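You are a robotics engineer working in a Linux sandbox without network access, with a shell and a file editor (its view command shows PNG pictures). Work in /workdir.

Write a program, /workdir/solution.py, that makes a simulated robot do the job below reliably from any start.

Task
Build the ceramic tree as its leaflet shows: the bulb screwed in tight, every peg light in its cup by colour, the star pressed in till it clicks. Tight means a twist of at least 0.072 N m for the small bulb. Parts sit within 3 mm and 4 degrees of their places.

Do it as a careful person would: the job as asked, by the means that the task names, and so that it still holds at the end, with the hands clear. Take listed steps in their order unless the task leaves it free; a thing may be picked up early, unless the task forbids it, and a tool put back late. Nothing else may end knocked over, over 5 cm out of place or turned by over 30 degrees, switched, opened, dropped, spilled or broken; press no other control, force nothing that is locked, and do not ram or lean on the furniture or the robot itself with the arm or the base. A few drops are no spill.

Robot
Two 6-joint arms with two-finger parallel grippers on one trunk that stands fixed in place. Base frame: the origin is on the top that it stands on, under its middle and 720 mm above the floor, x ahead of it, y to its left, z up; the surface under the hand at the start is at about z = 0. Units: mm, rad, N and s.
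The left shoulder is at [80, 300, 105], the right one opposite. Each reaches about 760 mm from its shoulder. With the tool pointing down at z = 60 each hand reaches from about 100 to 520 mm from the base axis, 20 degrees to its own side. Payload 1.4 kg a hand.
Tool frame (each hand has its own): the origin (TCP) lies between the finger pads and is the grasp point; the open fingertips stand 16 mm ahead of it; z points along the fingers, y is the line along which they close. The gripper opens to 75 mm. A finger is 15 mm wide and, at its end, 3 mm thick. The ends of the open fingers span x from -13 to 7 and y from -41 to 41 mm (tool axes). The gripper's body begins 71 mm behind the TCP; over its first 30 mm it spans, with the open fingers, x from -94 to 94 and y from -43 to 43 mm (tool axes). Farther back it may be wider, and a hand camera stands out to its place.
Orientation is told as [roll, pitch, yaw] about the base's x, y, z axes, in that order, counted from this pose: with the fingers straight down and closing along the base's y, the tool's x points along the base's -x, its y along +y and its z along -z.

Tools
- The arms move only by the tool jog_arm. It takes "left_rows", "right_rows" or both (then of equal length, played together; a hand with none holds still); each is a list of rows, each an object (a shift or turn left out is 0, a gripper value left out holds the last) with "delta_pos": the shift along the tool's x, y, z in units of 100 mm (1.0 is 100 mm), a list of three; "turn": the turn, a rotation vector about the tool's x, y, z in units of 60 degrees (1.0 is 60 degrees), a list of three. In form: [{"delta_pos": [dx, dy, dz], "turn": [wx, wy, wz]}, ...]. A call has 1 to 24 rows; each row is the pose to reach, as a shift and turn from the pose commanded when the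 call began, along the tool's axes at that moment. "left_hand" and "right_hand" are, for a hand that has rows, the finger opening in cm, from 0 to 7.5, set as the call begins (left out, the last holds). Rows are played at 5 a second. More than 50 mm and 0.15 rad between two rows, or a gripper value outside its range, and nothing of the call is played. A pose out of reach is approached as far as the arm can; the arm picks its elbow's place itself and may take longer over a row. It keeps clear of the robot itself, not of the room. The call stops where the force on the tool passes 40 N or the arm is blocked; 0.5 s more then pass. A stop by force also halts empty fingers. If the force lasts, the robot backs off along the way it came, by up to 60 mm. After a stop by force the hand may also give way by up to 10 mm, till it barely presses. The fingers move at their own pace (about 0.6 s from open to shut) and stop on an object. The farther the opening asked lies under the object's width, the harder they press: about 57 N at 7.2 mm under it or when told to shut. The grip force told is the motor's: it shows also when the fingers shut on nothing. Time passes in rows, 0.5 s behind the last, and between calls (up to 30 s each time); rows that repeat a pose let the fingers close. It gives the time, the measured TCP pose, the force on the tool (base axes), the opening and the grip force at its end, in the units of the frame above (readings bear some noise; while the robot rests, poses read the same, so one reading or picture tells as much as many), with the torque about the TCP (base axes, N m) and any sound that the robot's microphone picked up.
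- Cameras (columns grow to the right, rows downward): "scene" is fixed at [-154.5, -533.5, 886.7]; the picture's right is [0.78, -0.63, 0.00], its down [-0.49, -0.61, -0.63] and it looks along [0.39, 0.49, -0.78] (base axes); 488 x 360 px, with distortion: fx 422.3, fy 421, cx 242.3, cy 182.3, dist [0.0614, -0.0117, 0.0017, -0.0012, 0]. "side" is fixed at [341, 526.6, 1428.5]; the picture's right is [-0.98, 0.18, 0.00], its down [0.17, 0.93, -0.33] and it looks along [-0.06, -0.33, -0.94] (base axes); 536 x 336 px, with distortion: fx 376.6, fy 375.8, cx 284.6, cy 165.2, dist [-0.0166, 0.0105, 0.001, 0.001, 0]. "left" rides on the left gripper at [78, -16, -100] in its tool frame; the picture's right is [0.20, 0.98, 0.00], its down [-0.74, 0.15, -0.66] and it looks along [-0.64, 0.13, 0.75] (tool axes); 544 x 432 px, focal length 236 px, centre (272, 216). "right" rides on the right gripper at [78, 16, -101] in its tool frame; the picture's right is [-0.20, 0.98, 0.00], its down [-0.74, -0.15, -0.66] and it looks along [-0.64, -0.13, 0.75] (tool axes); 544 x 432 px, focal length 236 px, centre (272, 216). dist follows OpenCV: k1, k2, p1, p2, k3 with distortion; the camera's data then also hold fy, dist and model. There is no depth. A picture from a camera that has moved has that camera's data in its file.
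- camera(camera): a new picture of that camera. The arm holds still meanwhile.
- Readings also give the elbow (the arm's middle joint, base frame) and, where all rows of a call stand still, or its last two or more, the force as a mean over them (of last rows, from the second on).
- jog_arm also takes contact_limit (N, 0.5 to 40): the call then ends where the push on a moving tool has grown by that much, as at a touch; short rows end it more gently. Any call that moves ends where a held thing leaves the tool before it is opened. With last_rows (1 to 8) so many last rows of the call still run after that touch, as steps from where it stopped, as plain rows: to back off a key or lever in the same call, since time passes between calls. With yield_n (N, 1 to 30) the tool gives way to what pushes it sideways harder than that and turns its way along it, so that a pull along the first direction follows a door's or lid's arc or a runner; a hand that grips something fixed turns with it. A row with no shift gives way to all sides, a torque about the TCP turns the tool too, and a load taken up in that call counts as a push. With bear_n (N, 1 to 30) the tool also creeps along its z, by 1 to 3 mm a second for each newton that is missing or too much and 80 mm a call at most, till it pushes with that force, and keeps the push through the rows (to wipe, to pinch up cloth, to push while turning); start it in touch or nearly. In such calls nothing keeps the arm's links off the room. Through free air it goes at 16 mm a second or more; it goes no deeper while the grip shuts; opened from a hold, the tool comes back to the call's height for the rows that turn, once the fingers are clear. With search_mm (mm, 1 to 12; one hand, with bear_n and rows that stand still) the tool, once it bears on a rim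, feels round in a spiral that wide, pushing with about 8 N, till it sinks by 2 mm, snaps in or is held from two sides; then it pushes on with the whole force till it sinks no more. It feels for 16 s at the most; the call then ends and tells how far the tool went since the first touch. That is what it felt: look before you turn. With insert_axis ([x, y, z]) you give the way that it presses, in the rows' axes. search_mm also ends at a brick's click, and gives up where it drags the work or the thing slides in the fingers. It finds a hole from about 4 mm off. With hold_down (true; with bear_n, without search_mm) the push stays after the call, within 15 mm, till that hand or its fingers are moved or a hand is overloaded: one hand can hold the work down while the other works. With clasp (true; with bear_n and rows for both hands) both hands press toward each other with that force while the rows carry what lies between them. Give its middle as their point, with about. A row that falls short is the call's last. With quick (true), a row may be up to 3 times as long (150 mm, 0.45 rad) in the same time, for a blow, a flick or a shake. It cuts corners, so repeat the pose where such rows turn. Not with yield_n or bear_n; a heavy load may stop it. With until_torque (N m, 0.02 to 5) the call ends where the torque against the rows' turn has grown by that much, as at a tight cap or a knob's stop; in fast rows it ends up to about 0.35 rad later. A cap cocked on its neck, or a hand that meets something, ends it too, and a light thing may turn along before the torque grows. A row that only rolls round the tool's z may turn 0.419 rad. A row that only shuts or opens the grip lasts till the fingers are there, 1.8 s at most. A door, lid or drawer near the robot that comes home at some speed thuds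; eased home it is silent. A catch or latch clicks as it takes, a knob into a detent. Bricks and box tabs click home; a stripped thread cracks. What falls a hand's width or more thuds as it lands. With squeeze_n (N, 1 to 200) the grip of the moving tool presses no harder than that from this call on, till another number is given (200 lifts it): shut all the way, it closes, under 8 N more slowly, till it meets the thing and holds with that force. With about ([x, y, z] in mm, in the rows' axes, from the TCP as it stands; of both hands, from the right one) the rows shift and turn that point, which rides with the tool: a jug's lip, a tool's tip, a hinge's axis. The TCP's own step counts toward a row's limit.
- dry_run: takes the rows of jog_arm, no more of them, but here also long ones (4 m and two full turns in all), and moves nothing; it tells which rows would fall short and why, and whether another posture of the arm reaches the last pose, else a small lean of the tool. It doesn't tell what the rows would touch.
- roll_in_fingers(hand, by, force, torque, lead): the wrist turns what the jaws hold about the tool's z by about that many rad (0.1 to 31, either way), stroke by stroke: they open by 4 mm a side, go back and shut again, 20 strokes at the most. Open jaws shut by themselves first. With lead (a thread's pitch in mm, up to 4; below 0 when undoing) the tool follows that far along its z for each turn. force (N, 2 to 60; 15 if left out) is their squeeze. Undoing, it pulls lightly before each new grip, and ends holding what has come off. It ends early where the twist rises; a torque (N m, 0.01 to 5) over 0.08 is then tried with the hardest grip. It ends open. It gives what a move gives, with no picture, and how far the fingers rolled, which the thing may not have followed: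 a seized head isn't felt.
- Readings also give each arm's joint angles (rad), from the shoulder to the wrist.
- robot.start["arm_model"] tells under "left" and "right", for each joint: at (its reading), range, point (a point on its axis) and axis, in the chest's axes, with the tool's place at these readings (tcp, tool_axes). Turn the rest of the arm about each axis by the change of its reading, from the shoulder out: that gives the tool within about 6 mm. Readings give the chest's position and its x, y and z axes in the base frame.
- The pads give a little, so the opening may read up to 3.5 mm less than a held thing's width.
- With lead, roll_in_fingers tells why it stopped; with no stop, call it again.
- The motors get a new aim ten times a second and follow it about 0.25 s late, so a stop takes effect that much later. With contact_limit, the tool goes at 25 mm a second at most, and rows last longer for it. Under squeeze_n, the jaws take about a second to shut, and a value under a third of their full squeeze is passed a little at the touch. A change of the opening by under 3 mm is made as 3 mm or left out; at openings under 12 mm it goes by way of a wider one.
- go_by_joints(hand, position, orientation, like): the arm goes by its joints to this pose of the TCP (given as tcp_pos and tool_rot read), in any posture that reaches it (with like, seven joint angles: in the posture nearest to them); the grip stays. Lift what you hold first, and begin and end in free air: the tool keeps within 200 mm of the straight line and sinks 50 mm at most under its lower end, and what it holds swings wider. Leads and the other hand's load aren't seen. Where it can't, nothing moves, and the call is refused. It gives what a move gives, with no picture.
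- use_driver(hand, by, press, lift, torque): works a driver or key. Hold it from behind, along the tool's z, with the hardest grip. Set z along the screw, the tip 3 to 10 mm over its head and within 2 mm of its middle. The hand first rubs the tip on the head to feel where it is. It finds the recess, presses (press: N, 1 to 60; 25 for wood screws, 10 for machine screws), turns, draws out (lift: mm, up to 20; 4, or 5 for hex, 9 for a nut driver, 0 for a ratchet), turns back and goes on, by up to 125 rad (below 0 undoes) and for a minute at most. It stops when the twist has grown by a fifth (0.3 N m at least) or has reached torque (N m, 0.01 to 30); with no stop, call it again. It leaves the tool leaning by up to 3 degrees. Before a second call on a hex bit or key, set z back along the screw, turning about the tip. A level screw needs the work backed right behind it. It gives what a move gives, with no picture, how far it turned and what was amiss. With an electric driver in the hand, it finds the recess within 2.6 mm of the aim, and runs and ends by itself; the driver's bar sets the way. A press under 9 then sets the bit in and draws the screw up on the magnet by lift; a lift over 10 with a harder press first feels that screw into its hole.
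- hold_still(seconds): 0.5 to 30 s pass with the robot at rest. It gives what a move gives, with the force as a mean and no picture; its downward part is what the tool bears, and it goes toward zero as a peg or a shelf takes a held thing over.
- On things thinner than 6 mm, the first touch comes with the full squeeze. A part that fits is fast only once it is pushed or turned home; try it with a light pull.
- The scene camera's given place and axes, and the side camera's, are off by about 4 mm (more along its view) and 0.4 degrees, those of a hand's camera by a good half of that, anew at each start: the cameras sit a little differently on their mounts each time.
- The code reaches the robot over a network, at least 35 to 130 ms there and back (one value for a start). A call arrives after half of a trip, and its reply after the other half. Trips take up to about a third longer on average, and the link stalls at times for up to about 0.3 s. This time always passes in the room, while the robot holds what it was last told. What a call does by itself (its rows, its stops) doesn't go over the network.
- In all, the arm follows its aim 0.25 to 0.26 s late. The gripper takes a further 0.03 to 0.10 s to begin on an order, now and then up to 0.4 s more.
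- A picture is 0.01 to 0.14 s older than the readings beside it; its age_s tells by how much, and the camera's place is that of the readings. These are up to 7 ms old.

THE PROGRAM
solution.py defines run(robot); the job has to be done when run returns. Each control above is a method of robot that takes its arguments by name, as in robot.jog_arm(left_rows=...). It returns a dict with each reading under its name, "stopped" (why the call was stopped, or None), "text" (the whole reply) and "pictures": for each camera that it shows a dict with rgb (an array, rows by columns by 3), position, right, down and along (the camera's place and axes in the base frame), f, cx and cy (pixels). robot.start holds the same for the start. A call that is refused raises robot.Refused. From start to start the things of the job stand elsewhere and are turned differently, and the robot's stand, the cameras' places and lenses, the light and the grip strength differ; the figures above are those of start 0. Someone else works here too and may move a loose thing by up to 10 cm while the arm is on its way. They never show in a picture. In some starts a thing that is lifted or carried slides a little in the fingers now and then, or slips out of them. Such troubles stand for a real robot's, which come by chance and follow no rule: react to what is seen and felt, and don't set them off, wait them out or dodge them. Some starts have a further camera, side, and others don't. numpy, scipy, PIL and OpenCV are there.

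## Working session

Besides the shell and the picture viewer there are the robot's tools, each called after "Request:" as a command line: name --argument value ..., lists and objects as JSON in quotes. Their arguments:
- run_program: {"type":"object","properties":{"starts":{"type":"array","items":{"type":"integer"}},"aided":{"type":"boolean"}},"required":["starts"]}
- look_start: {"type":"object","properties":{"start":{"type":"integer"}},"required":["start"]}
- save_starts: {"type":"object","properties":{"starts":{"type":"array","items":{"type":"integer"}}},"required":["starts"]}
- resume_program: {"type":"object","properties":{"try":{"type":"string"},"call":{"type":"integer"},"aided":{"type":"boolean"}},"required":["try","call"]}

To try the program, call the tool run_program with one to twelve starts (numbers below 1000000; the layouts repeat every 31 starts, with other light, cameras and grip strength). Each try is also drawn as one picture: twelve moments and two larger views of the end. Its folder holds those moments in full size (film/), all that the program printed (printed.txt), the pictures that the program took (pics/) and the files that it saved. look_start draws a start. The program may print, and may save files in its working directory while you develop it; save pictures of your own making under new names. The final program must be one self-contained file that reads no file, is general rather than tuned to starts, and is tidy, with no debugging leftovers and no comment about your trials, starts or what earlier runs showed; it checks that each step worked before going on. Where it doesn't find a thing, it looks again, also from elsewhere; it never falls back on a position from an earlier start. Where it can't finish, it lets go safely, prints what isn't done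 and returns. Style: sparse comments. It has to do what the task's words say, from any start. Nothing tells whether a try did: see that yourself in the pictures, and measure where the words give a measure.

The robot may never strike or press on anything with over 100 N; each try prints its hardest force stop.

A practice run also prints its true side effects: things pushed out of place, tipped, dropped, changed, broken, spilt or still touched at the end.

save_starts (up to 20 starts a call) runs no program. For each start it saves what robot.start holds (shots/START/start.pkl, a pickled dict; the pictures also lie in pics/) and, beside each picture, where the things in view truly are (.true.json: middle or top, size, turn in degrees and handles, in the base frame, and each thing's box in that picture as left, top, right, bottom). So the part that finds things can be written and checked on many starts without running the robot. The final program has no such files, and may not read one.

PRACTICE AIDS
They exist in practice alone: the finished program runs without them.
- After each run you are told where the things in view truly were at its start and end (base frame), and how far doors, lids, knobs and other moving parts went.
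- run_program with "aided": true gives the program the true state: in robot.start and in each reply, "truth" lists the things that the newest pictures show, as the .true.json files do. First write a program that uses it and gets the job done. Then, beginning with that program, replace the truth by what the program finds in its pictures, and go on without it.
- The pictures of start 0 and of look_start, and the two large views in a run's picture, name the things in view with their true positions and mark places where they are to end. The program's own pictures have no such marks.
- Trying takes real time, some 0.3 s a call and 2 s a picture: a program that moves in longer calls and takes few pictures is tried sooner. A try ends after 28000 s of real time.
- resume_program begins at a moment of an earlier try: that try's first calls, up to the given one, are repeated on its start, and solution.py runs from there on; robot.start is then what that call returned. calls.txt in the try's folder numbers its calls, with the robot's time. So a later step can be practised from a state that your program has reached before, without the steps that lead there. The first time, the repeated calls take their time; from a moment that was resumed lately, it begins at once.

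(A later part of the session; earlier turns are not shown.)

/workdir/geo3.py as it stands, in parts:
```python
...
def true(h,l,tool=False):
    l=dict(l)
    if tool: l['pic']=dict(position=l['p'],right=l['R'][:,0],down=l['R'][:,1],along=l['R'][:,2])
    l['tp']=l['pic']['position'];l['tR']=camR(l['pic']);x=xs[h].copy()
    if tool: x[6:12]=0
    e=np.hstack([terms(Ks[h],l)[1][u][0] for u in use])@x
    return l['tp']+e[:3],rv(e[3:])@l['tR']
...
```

```bash
cd /workdir && ls && cat src/10_geom.py && cat base0.py
```

```text
an1.py
base0.py
cal.py
cal2.py
cal3.py
cal4.py
calres.pkl
calres2.pkl
col.py
crop.py
e1.py
e2.py
e3.py
e4.py
e5.py
geo1.py
geo2.py
geo3.py
kin.py
kp.py
mont.py
pics
rect.py
runs
shots
solution.py
src
start0
t1.py
tab.py
v
"""Builds the ceramic tree: bulb, three tiers with their peg lights, star.

Lengths are in mm, angles in rad. A pose is a pair (position, rotation matrix).
"""
import itertools

import cv2
import numpy as np
from scipy.spatial.transform import Rotation

EX, EY, UP = np.eye(3)
DOWNWARD = np.diag([-1.0, 1.0, -1.0])
rad = np.radians
norm = np.linalg.norm


class Trouble(Exception):
    """A step didn't work out."""


# ---------------------------------------------------------------- geometry

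def unit(v):
    return v / (norm(v, axis=-1, keepdims=True) + 1e-12)


def wrap(a, period=2 * np.pi):
    return (a + period / 2) % period - period / 2


def rot(w):
    return Rotation.from_rotvec(w).as_matrix()


def rotvec(R):
    return Rotation.from_matrix(R).as_rotvec()


def spin(axis, a):
    """Rotations about a coordinate axis, for any array of angles."""
    a = np.asarray(a, float)
    i, j = (axis + 1) % 3, (axis + 2) % 3
    R = np.zeros(a.shape + (3, 3))
    R[..., axis, axis] = 1
    R[..., i, i] = R[..., j, j] = np.cos(a)
    R[..., j, i] = np.sin(a)
    R[..., i, j] = -R[..., j, i]
    return R


def apply(R, v):
    return (R @ np.asarray(v, float)[..., None])[..., 0]


def compose(a, b):
    return a[0] + apply(a[1], b[0]), a[1] @ b[1]


def invert(a):
    Rt = np.swapaxes(a[1], -1, -2)
    return -apply(Rt, a[0]), Rt


def shifted(pose, d):
    return pose[0] + d, pose[1]


def nudged(pose, twist):
    return pose[0] + twist[:3], rot(twist[3:]) @ pose[1]


def gap(a, b):
    """The twist that takes pose b to pose a."""
    return np.r_[a[0] - b[0], rotvec(a[1] @ b[1].T)]


def carry(d):
    """Maps a twist about one point to the same twist about a point d away."""
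    A = np.eye(6)
    A[:3, 3:] = np.cross(np.eye(3), d).T
    return A


def standing(p, yaw=0.0):
    return np.array(p, float), spin(2, yaw)


def pointing(axis):
    """A frame whose z is the given axis and whose y is level."""
    return spin(2, np.arctan2(axis[1], axis[0])) @ spin(1, np.arccos(np.clip(axis[2], -1, 1)))


def yaw_of(R):
    return np.arctan2(R[1, 0] - R[0, 1], R[0, 0] + R[1, 1])


def angle(a, b=UP):
    return np.arccos(np.clip(a @ b, -1, 1))


def heading(a):
    return np.stack([np.cos(a), np.sin(a), 0 * np.asarray(a)], -1)


# ---------------------------------------------------------------- kinematics

LINKS = np.array([[20, 0, 0], [0, 0, 264], [-60, 0, 245], [0, 0, 74], [0, 0, 0], [44, 0, 166.3]])
AXES = (2, 1, 1, 1, 0, 2)
LOWEST = np.array([-2.2, -1.535, 0.4, -1.535, -1.535, -2.059])
HIGHEST = np.array([2.2, 2.059, 3.054, 1.535, 1.535, 2.059])


def chain(base, q):
    """The points of the six joints and the TCP, and the six link frames."""
    points, frames, R = [base + 0 * q[..., :3]], [], np.eye(3)
    for j in range(6):
        R = R @ spin(AXES[j], q[..., j])
        frames.append(R)
        points.append(points[-1] + R @ LINKS[j])
    return points, frames


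def forward(base, q):
    points, frames = chain(base, q)
    return points[6], frames[5]


def jacobian(base, q):
    points, frames = chain(base, q)
    axes = np.array([R[:, a] for R, a in zip(frames, AXES)])
    return np.vstack([np.cross(axes, points[6] - np.array(points[:6])).T, axes.T])


def inverse(base, pose):
    """Elbow-up joint angles; nan where the pose is too far."""
    wrist = pose[0] - pose[1] @ LINKS[5] - base
    swing = np.arctan2(wrist[..., 1], wrist[..., 0])
    M = spin(2, -swing) @ pose[1]
    pitch = np.arctan2(M[..., 0, 2], M[..., 2, 2]) % (2 * np.pi)
    r = np.hypot(wrist[..., 0], wrist[..., 1]) - LINKS[0, 0] - LINKS[3, 2] * np.sin(pitch)
    z = wrist[..., 2] - LINKS[3, 2] * np.cos(pitch)
    upper, fore = norm(LINKS[1]), norm(LINKS[2])
    c = (r * r + z * z - upper ** 2 - fore ** 2) / (2 * upper * fore)
    bend = np.arccos(np.where(np.abs(c) <= 1, c, np.nan))
    shoulder = np.arctan2(r, z) - np.arctan2(fore * np.sin(bend), upper + fore * np.cos(bend))
    elbow = bend - np.arctan2(LINKS[2, 0], LINKS[2, 2])
    return np.stack([swing, shoulder, elbow, pitch - shoulder - elbow,
                     -np.arcsin(np.clip(M[..., 1, 2], -1, 1)), np.arctan2(M[..., 1, 0], M[..., 1, 1])], -1)


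def leeway(q):
    """How far the joints are from their ends; -1 where there is no solution."""
    return np.nan_to_num(np.minimum(q - LOWEST, HIGHEST - q).min(-1), nan=-1.0)


def weight_torque(base, q):
    """The torque (N m) that the arm's own weight puts on each joint."""
    P, frames = chain(base, q)
    masses = (0, 1.4, 1.0, 0.45, 0.4, 0.8)
    middles = [P[1], (P[1] + P[2]) / 2, (P[2] + P[3]) / 2, (P[3] + P[4]) / 2,
               P[4] + 20 * frames[4][..., 2], P[6] - frames[5] @ np.array([30.0, 0, 95])]
    torques = []
    for j in range(6):
        lever = sum(m * (c - P[j]) for m, c in zip(masses[j:], middles[j:])) * 9.81e-3
        axis = frames[j][..., AXES[j]]
        torques.append(axis[..., 1] * lever[..., 0] - axis[..., 0] * lever[..., 1])
    return np.stack(torques, -1)


import numpy as np, pickle, cv2
from scipy.spatial.transform import Rotation as Rot
R0=np.diag([-1.,1,-1])
def rpy2R(r): return Rot.from_euler('xyz',r).as_matrix()@R0
def R2rpy(R): return Rot.from_matrix(R@R0).as_euler('xyz')
def rv(w): return Rot.from_rotvec(w).as_matrix()
def logR(R): return Rot.from_matrix(R).as_rotvec()
IDX=[0,1,3,4,5,6]
class Kin:
    def __init__(s,start,h):
        m=start['arm_model'][h]; c=np.array(start['chest position'])
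        s.P=np.array(m['point'])[IDX]+c; s.A=np.array(m['axis'])[IDX]; s.A/=np.linalg.norm(s.A,axis=1)[:,None]
        s.q0=np.array(m['at'])[IDX]; s.rng=np.array(m['range'])[IDX]
        s.T=np.array(m['tcp'])+c; s.R=Rot.from_matrix(np.array(m['tool_axes']).T).as_matrix()
    def fk(s,q,jac=False):
        R=np.eye(3);t=np.zeros(3);P=[];A=[]
        for j in range(6):
            P.append(R@s.P[j]+t);A.append(R@s.A[j])
            r=rv(s.A[j]*(q[j]-s.q0[j])); t=t+R@(s.P[j]-r@s.P[j]); R=R@r
        p=R@s.T+t
        if jac:
            A=np.array(A);P=np.array(P)
            return p,R@s.R,np.vstack([np.cross(A,p-P).T,A.T])
        return p,R@s.R
    def ik(s,p,R,q):
        q=np.array(q,float)
        for i in range(60):
            a,b,J=s.fk(q,True); e=np.r_[p-a,logR(R@b.T)]
            if np.abs(e[:3]).max()<1e-3 and np.abs(e[3:]).max()<1e-5: return q
            d=np.linalg.solve(J,e); q+=d*min(1,0.3/np.abs(d).max())
        return None
class Arm:
    def __init__(s,robot,h):
        s.r=robot;s.h=h;s.k=Kin(robot.start,h);s.take(robot.start);s.cp,s.cR=s.p,s.R
    def take(s,r):
        h=s.h;s.last=r;s.p=np.array(r[h+'_tcp_pos']);s.R=rpy2R(r[h+'_tool_rot']);s.q=np.array(r[h+'_joint angles'])[IDX]
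        s.F=np.array(r[h+'_wrist_force']);s.M=np.array(r[h+'_wrist_torque']);s.w=r[h+'_width'];s.t=r['time']
        return r
    def goj(s,p,R):
        r=s.r.go_by_joints(hand=s.h,position=list(map(float,p)),orientation=list(map(float,R2rpy(R))))
        s.cp,s.cR=np.array(p,float),R
        return s.take(r)
    def rows(s,poses):
        return [dict(delta_pos=list(map(float,s.cR.T@(p-s.cp)/100)),turn=list(map(float,logR(s.cR.T@R)/(np.pi/3)))) for p,R in poses]
    def move(s,p,R,hold=0,step=30,hand=None,**kw):
        p=np.array(p,float);w=logR(s.cR.T@R)
        n=int(max(np.linalg.norm(p-s.cp)/step,np.linalg.norm(w)/0.12))+1
        poses=[(s.cp+(p-s.cp)*k/n,s.cR@rv(w*k/n)) for k in range(1,n+1)]+[(p,R)]*hold
        for i in range(0,len(poses),24):
            a={s.h+'_rows':s.rows(poses[i:i+24])}
            if hand is not None: a[s.h+'_hand']=hand/10
            r=s.r.jog_arm(**a,**kw); s.cp,s.cR=poses[i:i+24][-1]
        if 'out of reach' in r['text'] or r['stopped']: print('!!',r['stopped'],[l for l in r['text'].split('\n') if 'reach' in l])
        return s.take(r)
    def pic(s):
        return s.r.camera(camera=s.h)['pictures'][s.h]
np.set_printoptions(precision=3,suppress=True,linewidth=200)
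```

```bash
cd /workdir && cat cal.py && cat cal4.py && cat mont.py && cat tab.py
```

```text
import pickle,cv2,numpy as np,sys,json
from base0 import *
def camR(pic): return Rot.from_matrix(np.array([pic['right'],pic['down'],pic['along']]).T).as_matrix()
F,CX,CY=236.2,271.5,215.5
def proj(p,R,X):
    c=(X-p)@R; z=np.maximum(c[...,2],1)
    return np.stack([CX+F*c[...,0]/z,CY+F*c[...,1]/z],-1),c
def line(a,b,out,step=6):
    a,b=np.array(a,float),np.array(b,float);n=max(2,int(np.linalg.norm(b-a)/step));u=(np.arange(n)+.5)/n
    X=a+u[:,None]*(b-a); return X,np.tile((b-a)/np.linalg.norm(b-a),(n,1)),np.tile(np.array(out,float),(n,1))
def circ(c,r,n):
    a=np.arange(n)*2*np.pi/n;o=np.stack([np.cos(a),np.sin(a),0*a],1)
    return np.array(c)+r*o,np.stack([-o[:,1],o[:,0],0*a],1),o
def gripmask(pics):
    g=np.array([cv2.GaussianBlur(p['rgb'],(0,0),1).astype(float) for p in pics])
    m=(np.percentile(g.max(-1),85,axis=0)<125)&(np.percentile(g.max(-1)-g.min(-1),80,axis=0)<18); m[:150]=0
    return cv2.dilate(m.astype('u1'),np.ones((11,11)))>0
def search(img,mask,p,R,X,T,O,w,rad,thr=4):
    uv,c=proj(p,R,X); t=proj(p,R,X+.1*T)[0]-uv; t/=np.linalg.norm(t,axis=1)[:,None]+1e-9
    n=np.stack([t[:,1],-t[:,0]],1); n*=np.sign(((proj(p,R,X+.1*O)[0]-uv)*n).sum(1))[:,None]
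    s=np.arange(-rad-1,rad+1.01,.5); P=uv[:,None]+s[None,:,None]*n[:,None]
    ok=(c[:,2]>30)&(uv[:,0]>3)&(uv[:,0]<540)&(uv[:,1]>3)&(uv[:,1]<428)
    ui=np.clip(uv,0,[543,431]).astype(int); ok&=~mask[ui[:,1],ui[:,0]]
    pr=0
    for k in(-1,0,1): pr=pr+cv2.remap(img,(P+k*t[:,None]).astype('f4'),None,cv2.INTER_CUBIC,borderMode=cv2.BORDER_REPLICATE)/3
    f=(pr*np.array(w)[...,None,:]).sum(-1); g=(f[:,:-4]+f[:,1:-3]-f[:,3:-1]-f[:,4:])/3; ss=s[2:-2]
    i=g.argmax(1); ok&=(i>0)&(i<g.shape[1]-1); i=np.clip(i,1,g.shape[1]-2); r=np.arange(len(i))
    a,b,cc=g[r,i-1],g[r,i],g[r,i+1]; ok&=b>thr
    d=ss[i]+.25*(a-cc)/np.minimum(a-2*b+cc,-1e-6)
    return ok,uv+d[:,None]*n,n
def jac(p,R,X,n):
    uv,c=proj(p,R,X); z=c[:,2]
    g=np.stack([n[:,0]/z,n[:,1]/z,-(n[:,0]*c[:,0]+n[:,1]*c[:,1])/z**2],1)*F@R.T
    return uv,g
def boardedges(o,yaw,hx,hy,p,top=10):
    Rz=rv([0,0,yaw]);out=[]
    for d,h,l in(((1,0),hx,hy),((-1,0),hx,hy),((0,1),hy,hx),((0,-1),hy,hx)):
        d=Rz@np.r_[d,0.];t=np.cross([0,0,1],d);m=np.r_[o,0]+d*h
        z=2.3 if (p-m)@d>0 else top
        out.append(line(m-t*(l-6)+[0,0,z],m+t*(l-6)+[0,0,z],d))
    return [np.vstack(a) for a in zip(*out)]
def fit(img,mask,p,R,prims,sched,p0=None,R0_=None,sp=10,sr=.07):
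    p0=p.copy() if p0 is None else p0;Ra=R.copy() if R0_ is None else R0_
    for rad,use in sched:
        D=[]
        for name,(X,T,O),w,mr in prims(p):
            if use and name not in use: continue
            ok,m,n=search(img,mask,p,R,X,T,O,w,min(rad,mr)); D.append((X[ok],m[ok],n[ok],np.array([name]*ok.sum(),dtype='U12'),O[ok]))
        X,m,n,nm,O=[np.concatenate(a) for a in zip(*D)]
        for it in range(6):
            uv,g=jac(p,R,X,n); r=((uv-m)*n).sum(1); J=-np.hstack([g,np.cross(X-p,g)])
            sc=max(.35,rad/2/1.6**it/2); w=1/(1+(r/sc)**2)**2/.5**2
            Pi=np.diag([sp**-2]*3+[sr**-2]*3); H=J.T@(J*w[:,None])+Pi
            d=-np.linalg.solve(H,J.T@(w*r)+Pi@np.r_[p-p0,logR(R@Ra.T)]); p=p+d[:3];R=rv(d[3:])@R
    return p,R,H,(X,m,n,nm,r,O,g)
def draw(rgb,p,R,X,sc=2,m=None):
    im=cv2.resize(rgb[...,::-1],None,fx=sc,fy=sc,interpolation=cv2.INTER_CUBIC)
    uv,c=proj(p,R,X)
    for u in uv[(c[:,2]>20)&(np.abs(uv).max(1)<900)]: cv2.circle(im,tuple(int(a) for a in ((u+.5)*sc-.5)*16),12,(255,0,255),-1,cv2.LINE_AA,4)
    return im
LAY={0:((355,245,0),(375,-340,0)),26:((305,245,0),(325,-340,0)),5:((355,245,0),None)}
def mkprims(h,st):
    o=np.array(LAY[st][h=='right'],float)
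    def prims(p):
        if h=='left':
            P=[('board',boardedges(o[:2],0,155,225,p),(1,0,-1),99)]
            P+=[('hole',circ([o[0]-85,o[1]-30+40*k,21.5],3.15,10),(-.4,-.3,-.2),3) for k in range(6) if k not in (2,3,4)]
            P+=[('ring',circ([o[0]-60,o[1]-158,56],25.5,40),(-.3,-.3,-.3),3)]
        else:
            P=[('board',boardedges(o[:2],0,150,150,p),(1,0,-1),99)]
            P+=[('hole',circ([o[0]-100,o[1]+125-40*k,21.5],3.15,10),(-.4,-.3,-.2),3) for k in range(7) if k not in ((3,4,5) if st==0 else (0,))]
            P+=[('bhole',circ([o[0]-20,o[1]-70,25],6.1,16),(-.4,-.3,-.2),4)]
        return P
    return prims
if __name__=='__main__':
  from mont import mont
  res={};ims=[]
  for st in(0,26,5):
    D=pickle.load(open(f'runs/006_start{st}/log.pkl','rb'))
    for h in('left','right'):
        if LAY[st][h=='right'] is None: continue
        L=[l for l in D['log'] if l['h']==h]; mask=gripmask([l['pic'] for l in L]); prims=mkprims(h,st)
        for i,l in enumerate(L):
            img=l['pic']['rgb'].astype('f4'); p,R=l['pic']['position'],camR(l['pic'])
            p,R,H,dat=fit(img,mask,p,R,prims,[(30,['board']),(12,['board']),(5,['board']),(3,None),(2,None)])
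            l.update(tp=p,tR=R,H=H,dat=dat)
            if st==0 and i<3: ims.append(draw(l['pic']['rgb'],p,R,np.vstack([a[1][0] for a in prims(p)]))[:560])
        res[st,h]=L
        print(st,h,[(int((np.abs(l['dat'][4])<.7).sum()),round(float(np.sqrt(np.linalg.inv(l['H']).diagonal()[:3].sum())),1)) for l in L[:14]])
        print(np.array([np.r_[l['R'].T@(l['tp']-l['pic']['position']),np.degrees(l['R'].T@logR(l['tR']@camR(l['pic']).T))] for l in L[:5]]).round(1))
  pickle.dump(res,open('calres.pkl','wb'))
  mont(ims,'v/a.png',2,900,464)
from cal2 import *
import itertools
def axes(K,q):
    Rr=np.eye(3);t=np.zeros(3);P=[];Rs=[]
    for j in range(6):
        P.append(Rr@K.P[j]+t); r=rv(K.A[j]*(q[j]-K.q0[j])); t=t+Rr@(K.P[j]-r@K.P[j]); Rr=Rr@r;Rs.append(Rr)
    return np.array(P),Rs
def terms(K,l):
    e,Jc,M=design(K,l); q=l['q']; tau=gravity(K,q); d=np.clip((l['qc']-q)/0.01,-1,1); c=l['pic']['position']
    P,Rs=axes(K,q)
    B=np.eye(6);B[:3,3:]=-skew(c-P[0])
    ln=np.zeros((6,2)); 
    for k in(0,1): v=P[k+2]-P[k+1]; ln[:3,k]=v/np.linalg.norm(v)
    T=dict(off=(Jc,[.04]*6),mount=(M,[2]*3+[.005]*3),sag=(Jc*tau,[1e-6,.01,.01,.05,.05,.05]),back=(Jc*d,[.01]*6),
      base=(B,[10]*3+[.02]*3),gain=(Jc*(q-K.q0),[.05]*6),len=(ln,[10]*2),
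      h1=(np.hstack([Jc*np.sin(q),Jc*np.cos(q)]),[.03]*12),h2=(np.hstack([Jc*np.sin(2*q),Jc*np.cos(2*q)]),[.02]*12),
      sgn=(Jc*np.tanh(tau/.1),[.02]*6),fr=(Jc*(l['qc']-q),[.5]*6))
    return e,T,Jc
def solve(L,TT,use):
    rows=[]
    for l,(e,T,Jc) in zip(L,TT):
        C=np.linalg.inv(l['H'])*.5+np.diag([.2**2]*3+[.0007**2]*3)
        rows.append((np.hstack([T[u][0] for u in use]),e,np.linalg.inv(C)))
    sg=np.concatenate([TT[0][1][u][1] for u in use]); w=np.ones(len(rows))
    for it in range(15):
        H=np.diag(np.array(sg)**-2.);b=0
        for (A,e,W),ww in zip(rows,w): H=H+ww*A.T@W@A;b=b+ww*A.T@W@e
        x=np.linalg.solve(H,b); r=np.array([e-A@x for A,e,_ in rows]); chi=np.array([a@W@a for a,(_,_,W) in zip(r,rows)])
        w=1/(1+chi/max(12,np.median(chi)))
    return x,r,chi
if __name__=='__main__':
 for (st,h),L in res.items():
    K=Kin(pickle.load(open(f'runs/006_start{st}/log.pkl','rb'))['start'],h)
    TT=[terms(K,l) for l in L]; use=['off','mount']; print('==',st,h)
    for step in range(4):
        sc={u:np.median(solve(L,TT,use+[u])[2]) for u in TT[0][1] if u not in use}
        print('  ',{k:round(float(v),1) for k,v in sc.items()}); use.append(min(sc,key=sc.get))
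    x,r,chi=solve(L,TT,use);i=0
    for u in use:
        n=len(TT[0][1][u][1]);print('     ',u,(x[i:i+n]*np.where(np.array(TT[0][1][u][1])<1,1e3,1)).round(1));i+=n
import cv2,sys,numpy as np
def mont(files,out,cols=3,W=600,H=450,labels=None):
    ims=[]
    for i,f in enumerate(files):
        im=cv2.imread(f) if isinstance(f,str) else f
        if im is None: im=np.zeros((H,W,3),np.uint8)
        s=min(W/im.shape[1],H/im.shape[0])
        im=cv2.resize(im,None,fx=s,fy=s,interpolation=cv2.INTER_CUBIC if s>1 else cv2.INTER_AREA)
        c=np.zeros((H,W,3),np.uint8); c[:im.shape[0],:im.shape[1]]=im[:H,:W]
        lab=labels[i] if labels else (f[-28:] if isinstance(f,str) else str(i))
        cv2.putText(c,lab,(4,14),0,0.45,(0,255,255),1)
        ims.append(c)
    while len(ims)%cols: ims.append(np.zeros((H,W,3),np.uint8))
    cv2.imwrite(out,np.vstack([np.hstack(ims[i:i+cols]) for i in range(0,len(ims),cols)]))
if __name__=='__main__':
    mont(sys.argv[5:],sys.argv[1],int(sys.argv[2]),int(sys.argv[3]),int(sys.argv[4]))
import json,sys
for i in map(int,sys.argv[1:]):
    t=json.load(open(f'shots/{i}/pics/000_scene.true.json'))['things']
    print('--',i,len(t))
    s=[]
    for o in sorted(t,key=lambda o:('peg' in o['name'],-o['centre'][1] if 'peg' in o['name'] else 0,o['name'])):
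        c=o['centre']
        n=o['name'].replace(' peg light','').replace(' tree tier','T').replace('small bulb','BULB')
        s.append(f"{n}({c[0]:.0f},{c[1]:.0f},{c[2]:.0f} y{o['yaw']:.0f}"+(f" T{o['tilt']}" if o['tilt'] else '')+")")
    print(' '.join(s))
```

View /workdir/start0/pics/000_scene.png

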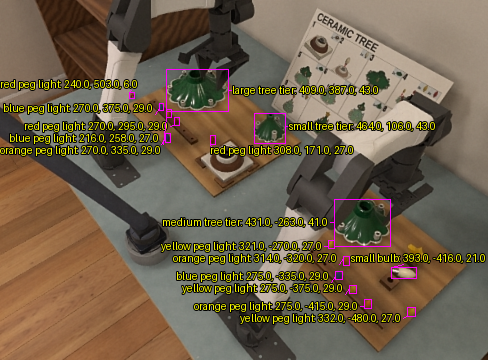

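```bash
cd /workdir && python3 -c "
import json
t=json.load(open('shots/0/pics/000_scene.true.json'))
print(t.keys())
for o in t['things']: print(o)
" | cut -c1-420; python3 mont.py v/a.png 2 816 648 shots/0/pics/000_left.png shots/0/pics/000_right.png shots/0/pics/000_scene.png shots/0/pics/000_side.png
```

```text
dict_keys(['time_s', 'things'])
{'name': 'large tree tier', 'centre': [409.0, 387.0, 43.0], 'size': [194.0, 194.0, 66.0], 'yaw': -96.0, 'tilt': 0, 'foot_top_z': [10.0, 76.0], 'box': [166, 69, 228, 111]}
{'name': 'red peg light', 'centre': [240.0, 503.0, 6.0], 'size': [13.0, 12.0, 33.0], 'yaw': 170.0, 'tilt': 90, 'foot_top_z': [-3.0, 15.0], 'box': [129, 92, 134, 98]}
{'name': 'yellow peg light', 'centre': [321.0, -270.0, 27.0], 'size': [13.0, 12.0, 33.0], 'yaw': -5.0, 'tilt': 0, 'foot_top_z': [10.0, 43.0], 'box': [328, 240, 334, 248]}
{'name': 'red peg light', 'centre': [270.0, 295.0, 29.0], 'size': [13.0, 12.0, 33.0], 'yaw': -90.0, 'tilt': 0, 'foot_top_z': [12.0, 45.0], 'box': [174, 117, 179, 125]}
{'name': 'yellow peg light', 'centre': [275.0, -375.0, 29.0], 'size': [13.0, 12.0, 33.0], 'yaw': -90.0, 'tilt': 0, 'foot_top_z': [12.0, 45.0], 'box': [349, 285, 356, 293]}
{'name': 'red peg light', 'centre': [308.0, 171.0, 27.0], 'size': [13.0, 12.0, 33.0], 'yaw': 123.0, 'tilt': 0, 'foot_top_z': [10.0, 43.0], 'box': [210, 135, 215, 144]}
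{'name': 'yellow peg light', 'centre': [332.0, -480.0, 27.0], 'size': [13.0, 12.0, 33.0], 'yaw': 79.0, 'tilt': 0, 'foot_top_z': [10.0, 43.0], 'box': [407, 307, 415, 316]}
{'name': 'medium tree tier', 'centre': [431.0, -263.0, 41.0], 'size': [144.0, 144.0, 62.0], 'yaw': 169.0, 'tilt': 0, 'foot_top_z': [10.0, 72.0], 'box': [334, 199, 390, 246]}
{'name': 'blue peg light', 'centre': [270.0, 375.0, 29.0], 'size': [13.0, 12.0, 33.0], 'yaw': -90.0, 'tilt': 0, 'foot_top_z': [12.0, 45.0], 'box': [159, 103, 163, 110]}
{'name': 'blue peg light', 'centre': [216.0, 258.0, 27.0], 'size': [13.0, 12.0, 33.0], 'yaw': 78.0, 'tilt': 0, 'foot_top_z': [10.0, 43.0], 'box': [165, 133, 170, 142]}
{'name': 'blue peg light', 'centre': [275.0, -335.0, 29.0], 'size': [13.0, 12.0, 33.0], 'yaw': -90.0, 'tilt': 0, 'foot_top_z': [12.0, 45.0], 'box': [335, 271, 342, 279]}
{'name': 'small tree tier', 'centre': [464.0, 106.0, 43.0], 'size': [94.0, 94.0, 66.0], 'yaw': 131.0, 'tilt': 0, 'foot_top_z': [10.0, 76.0], 'box': [254, 113, 285, 143]}
{'name': 'orange peg light', 'centre': [270.0, 335.0, 29.0], 'size': [13.0, 12.0, 33.0], 'yaw': -90.0, 'tilt': 0, 'foot_top_z': [12.0, 45.0], 'box': [166, 109, 171, 117]}
{'name': 'orange peg light', 'centre': [314.0, -320.0, 27.0], 'size': [13.0, 12.0, 33.0], 'yaw': -72.0, 'tilt': 0, 'foot_top_z': [10.0, 43.0], 'box': [343, 256, 349, 265]}
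{'name': 'orange peg light', 'centre': [275.0, -415.0, 29.0], 'size': [13.0, 12.0, 33.0], 'yaw': -90.0, 'tilt': 0, 'foot_top_z': [12.0, 45.0], 'box': [364, 299, 371, 308]}
{'name': 'small bulb', 'centre': [393.0, -416.0, 21.0], 'size': [22.0, 22.0, 50.0], 'yaw': 31.0, 'tilt': 94, 'foot_top_z': [5.0, 37.0], 'box': [391, 267, 416, 278]}
```

View /workdir/v/a.png

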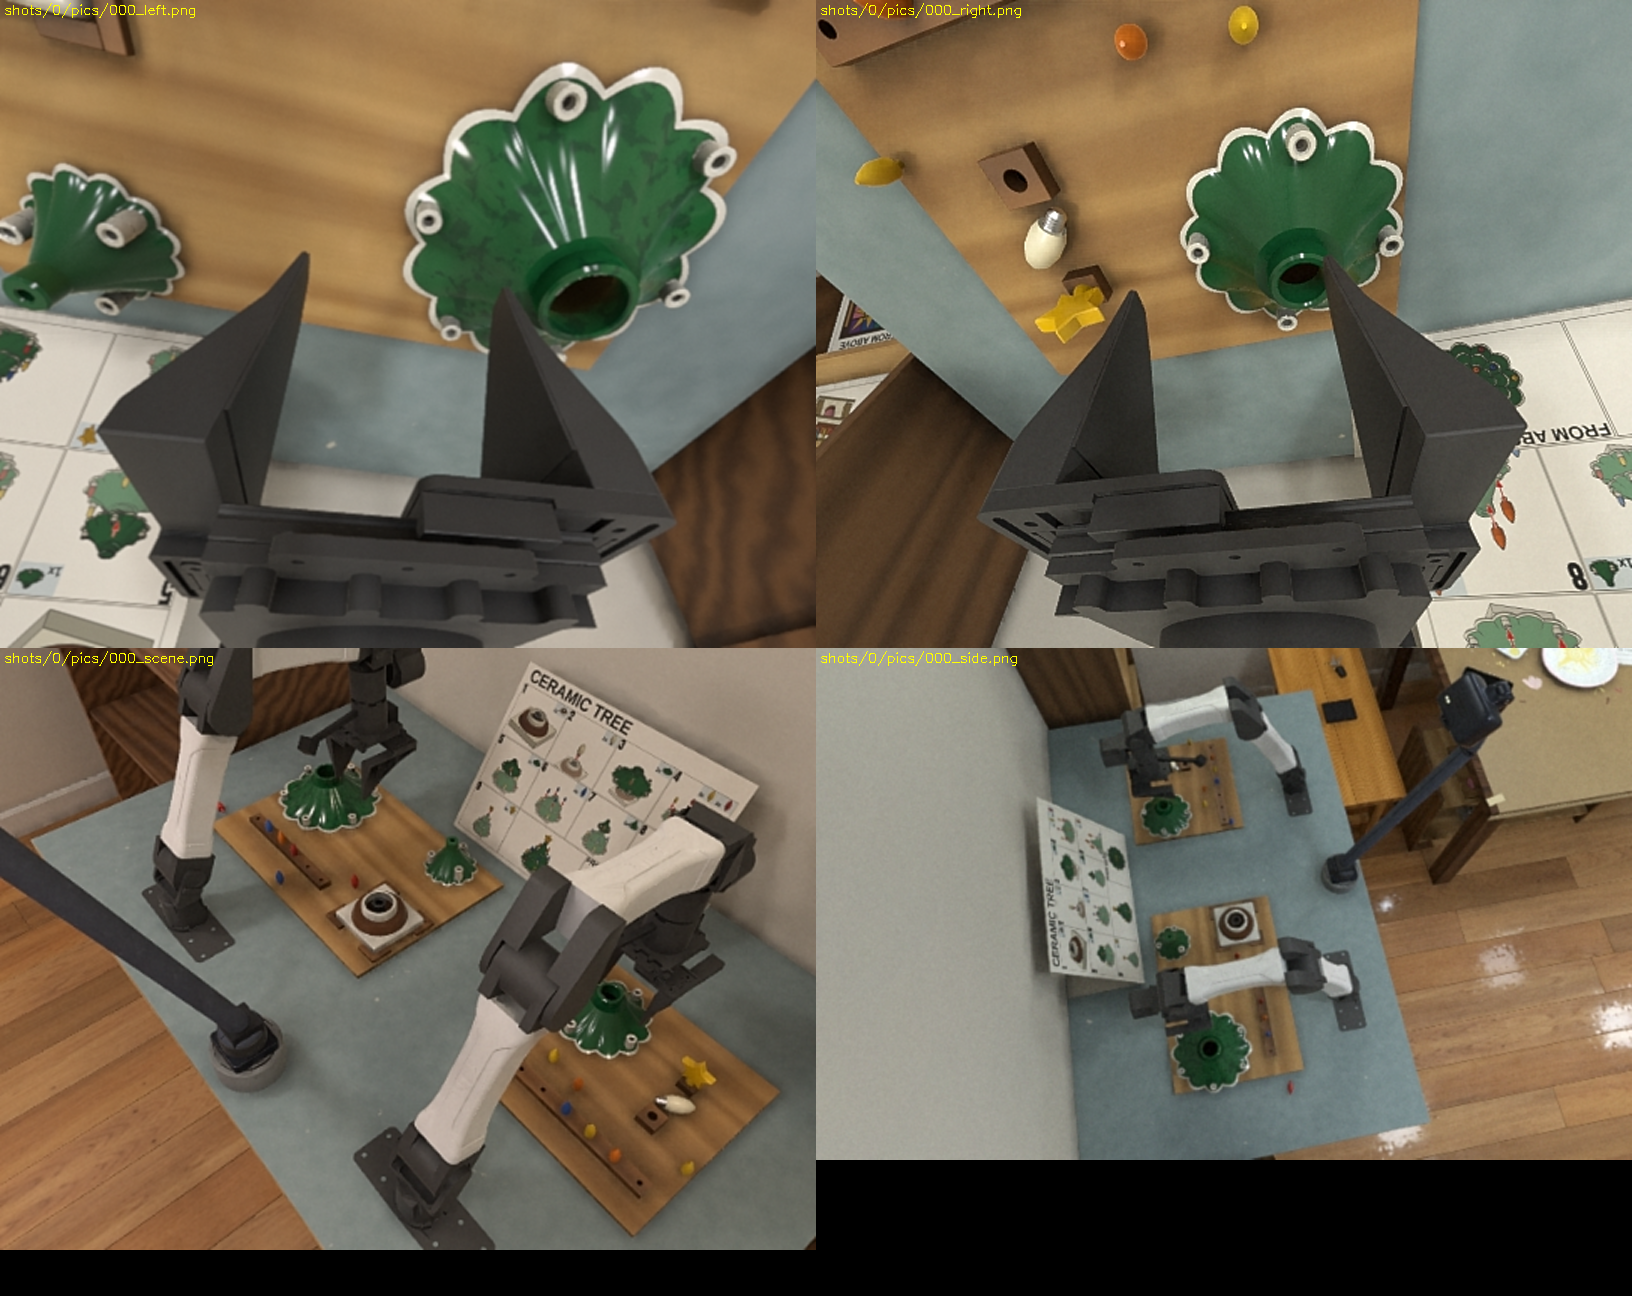

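```bash
cd /workdir && ls runs; for f in e2.py e3.py e4.py; do echo "## $f"; cat $f; done; python3 - <<'E'
import json,glob,collections
c=collections.Counter()
for f in glob.glob('shots/*/pics/*.true.json'):
    for o in json.load(open(f))['things']: c[o['name']]+=1
print(c)
E
```

```text
003_start0
004_start0
005_start0
006_start0
006_start26
006_start5
007_start0
008_start0
009_start0
009_start26
010_start26
## e2.py
def run(robot):
    A=Arm(robot,'right')
    def look(y,z,pitch=-1.15,yaw=0.25,n=4,gap=38):
        x=543+0.364*z-gap
        A.move([x,y,z],rpy2R([0,pitch,yaw]),hold=n); A.pic()
    A.move([400,-230,200],rpy2R([0,-0.5,0.2]))
    A.move([480,-130,200],rpy2R([0,-1.0,0.2]))
    look(-100,200,gap=90)
    for z in (290,220,130):
        for y in ((-120,-20,70,150) if z!=220 else (150,70,-20,-120))[:4 if z>130 else 2]:
            look(y,z,yaw=0.25 if y<0 else 0.4, pitch=-1.15 if z>150 else -1.0)
    look(-120,105,pitch=-0.9);look(-20,105,pitch=-0.9)
## e3.py
def run(robot):
    rng=np.random.default_rng(1); log=[]
    for h,sg in (('left',1),('right',-1)):
        A=Arm(robot,h)
        A.goj([340,sg*290,180],rpy2R([0,-0.35,0]))
        n=0
        while n<36:
            c=np.array([rng.uniform(250,450),rng.uniform(60,430) if sg>0 else rng.uniform(-460,-200),10])
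            yaw=rng.uniform(-1.6,1.6)
            R=rv([0,0,yaw])@rv([rng.uniform(-.6,.6),rng.uniform(-.7,.6),0])@R0
            d=R@np.array([-0.3,0,0.95])
            if d[2]>-0.6: continue
            cam=c-d*rng.uniform(200,330)
            p=cam-R@np.array([78,0,-100])
            if p[2]<125 or cam[2]<150 or p[0]>490 or p[0]<180 or sg*p[1]<60 or sg*p[1]>500 or cam[0]>520: continue
            w=logR(A.cR.T@R); q=A.q; ok=True
            for u in np.linspace(0,1,12)[1:]:
                q=A.k.ik(A.cp+(p-A.cp)*u,A.cR@rv(w*u),q)
                if q is None or (q<A.k.rng[:,0]+.05).any() or (q>A.k.rng[:,1]-.05).any() or q[2]<0.5: ok=False;break
            if not ok or np.linalg.norm(w)>2.0: continue
            A.move(p,R,hold=5); A.take(robot.hold_still(seconds=0.6)); pic=A.pic()
            log.append(dict(h=h,q=A.q,qc=q,p=A.p,R=A.R,F=A.F,M=A.M,pic=pic)); n+=1
        A.goj([300,sg*330,180],rpy2R([0,-0.35,0]))
    pickle.dump(dict(log=log,start=robot.start),open('log.pkl','wb'))
## e4.py
def run(robot):
    L=Arm(robot,'left');A=Arm(robot,'right');log=[]
    def shot(tag):
        r=robot.hold_still(seconds=1);L.take(r);A.take(r);pic=A.pic()
        log.append(dict(tag=tag,h='right',q=A.q,qc=A.k.ik(A.cp,A.cR,A.q),p=A.p,R=A.R,pic=pic,w=L.w,o=dict(q=L.q,qc=L.k.ik(L.cp,L.cR,L.q),p=L.p,R=L.R)))
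    L.goj([360,290,150],rpy2R([0,0,0])); L.move([380,120,130],rpy2R([0,0,-.52]))
    A.goj([340,-250,200],rpy2R([0,-.6,0.3]))
    az=np.radians(60)
    def aim(tz,dist,dz=0):
        R=rv([0,0,az])@rv([0,-1.3,0])@R0
        cam=np.array([380,120,tz])-dist*np.array([np.cos(az),np.sin(az),0])+[0,0,dz]
        A.move(cam-R@[78,16,-101],R,hold=3)
    aim(190,250)
    for yaw in(1.05,-.52,-2.09):
        L.move([380,120,130],rpy2R([0,0,yaw]),hold=3,hand=75); aim(190,250);shot(f'{yaw} open')
        L.move([380,120,130],rpy2R([0,0,yaw]),hold=5,hand=20);shot(f'{yaw} 20')
        aim(125,190);shot(f'{yaw} close'); aim(190,250)
    for w in(75,50,30,16,12,5,0):
        L.move(L.cp,L.cR,hold=5,hand=w); log.append(dict(tag='self',w=L.w,pic=L.pic(),p=L.p,R=L.R))
    pickle.dump(dict(log=log,start=robot.start),open('log.pkl','wb'))
Counter({'blue peg light': 436, 'yellow peg light': 380, 'orange peg light': 372, 'red peg light': 352, 'large tree tier': 160, 'medium tree tier': 160, 'small tree tier': 160, 'small bulb': 128, 'yellow star': 96, 'tree work board': 72, 'tree parts board': 60, 'tree stand': 48, 'tree leaflet': 36})
```

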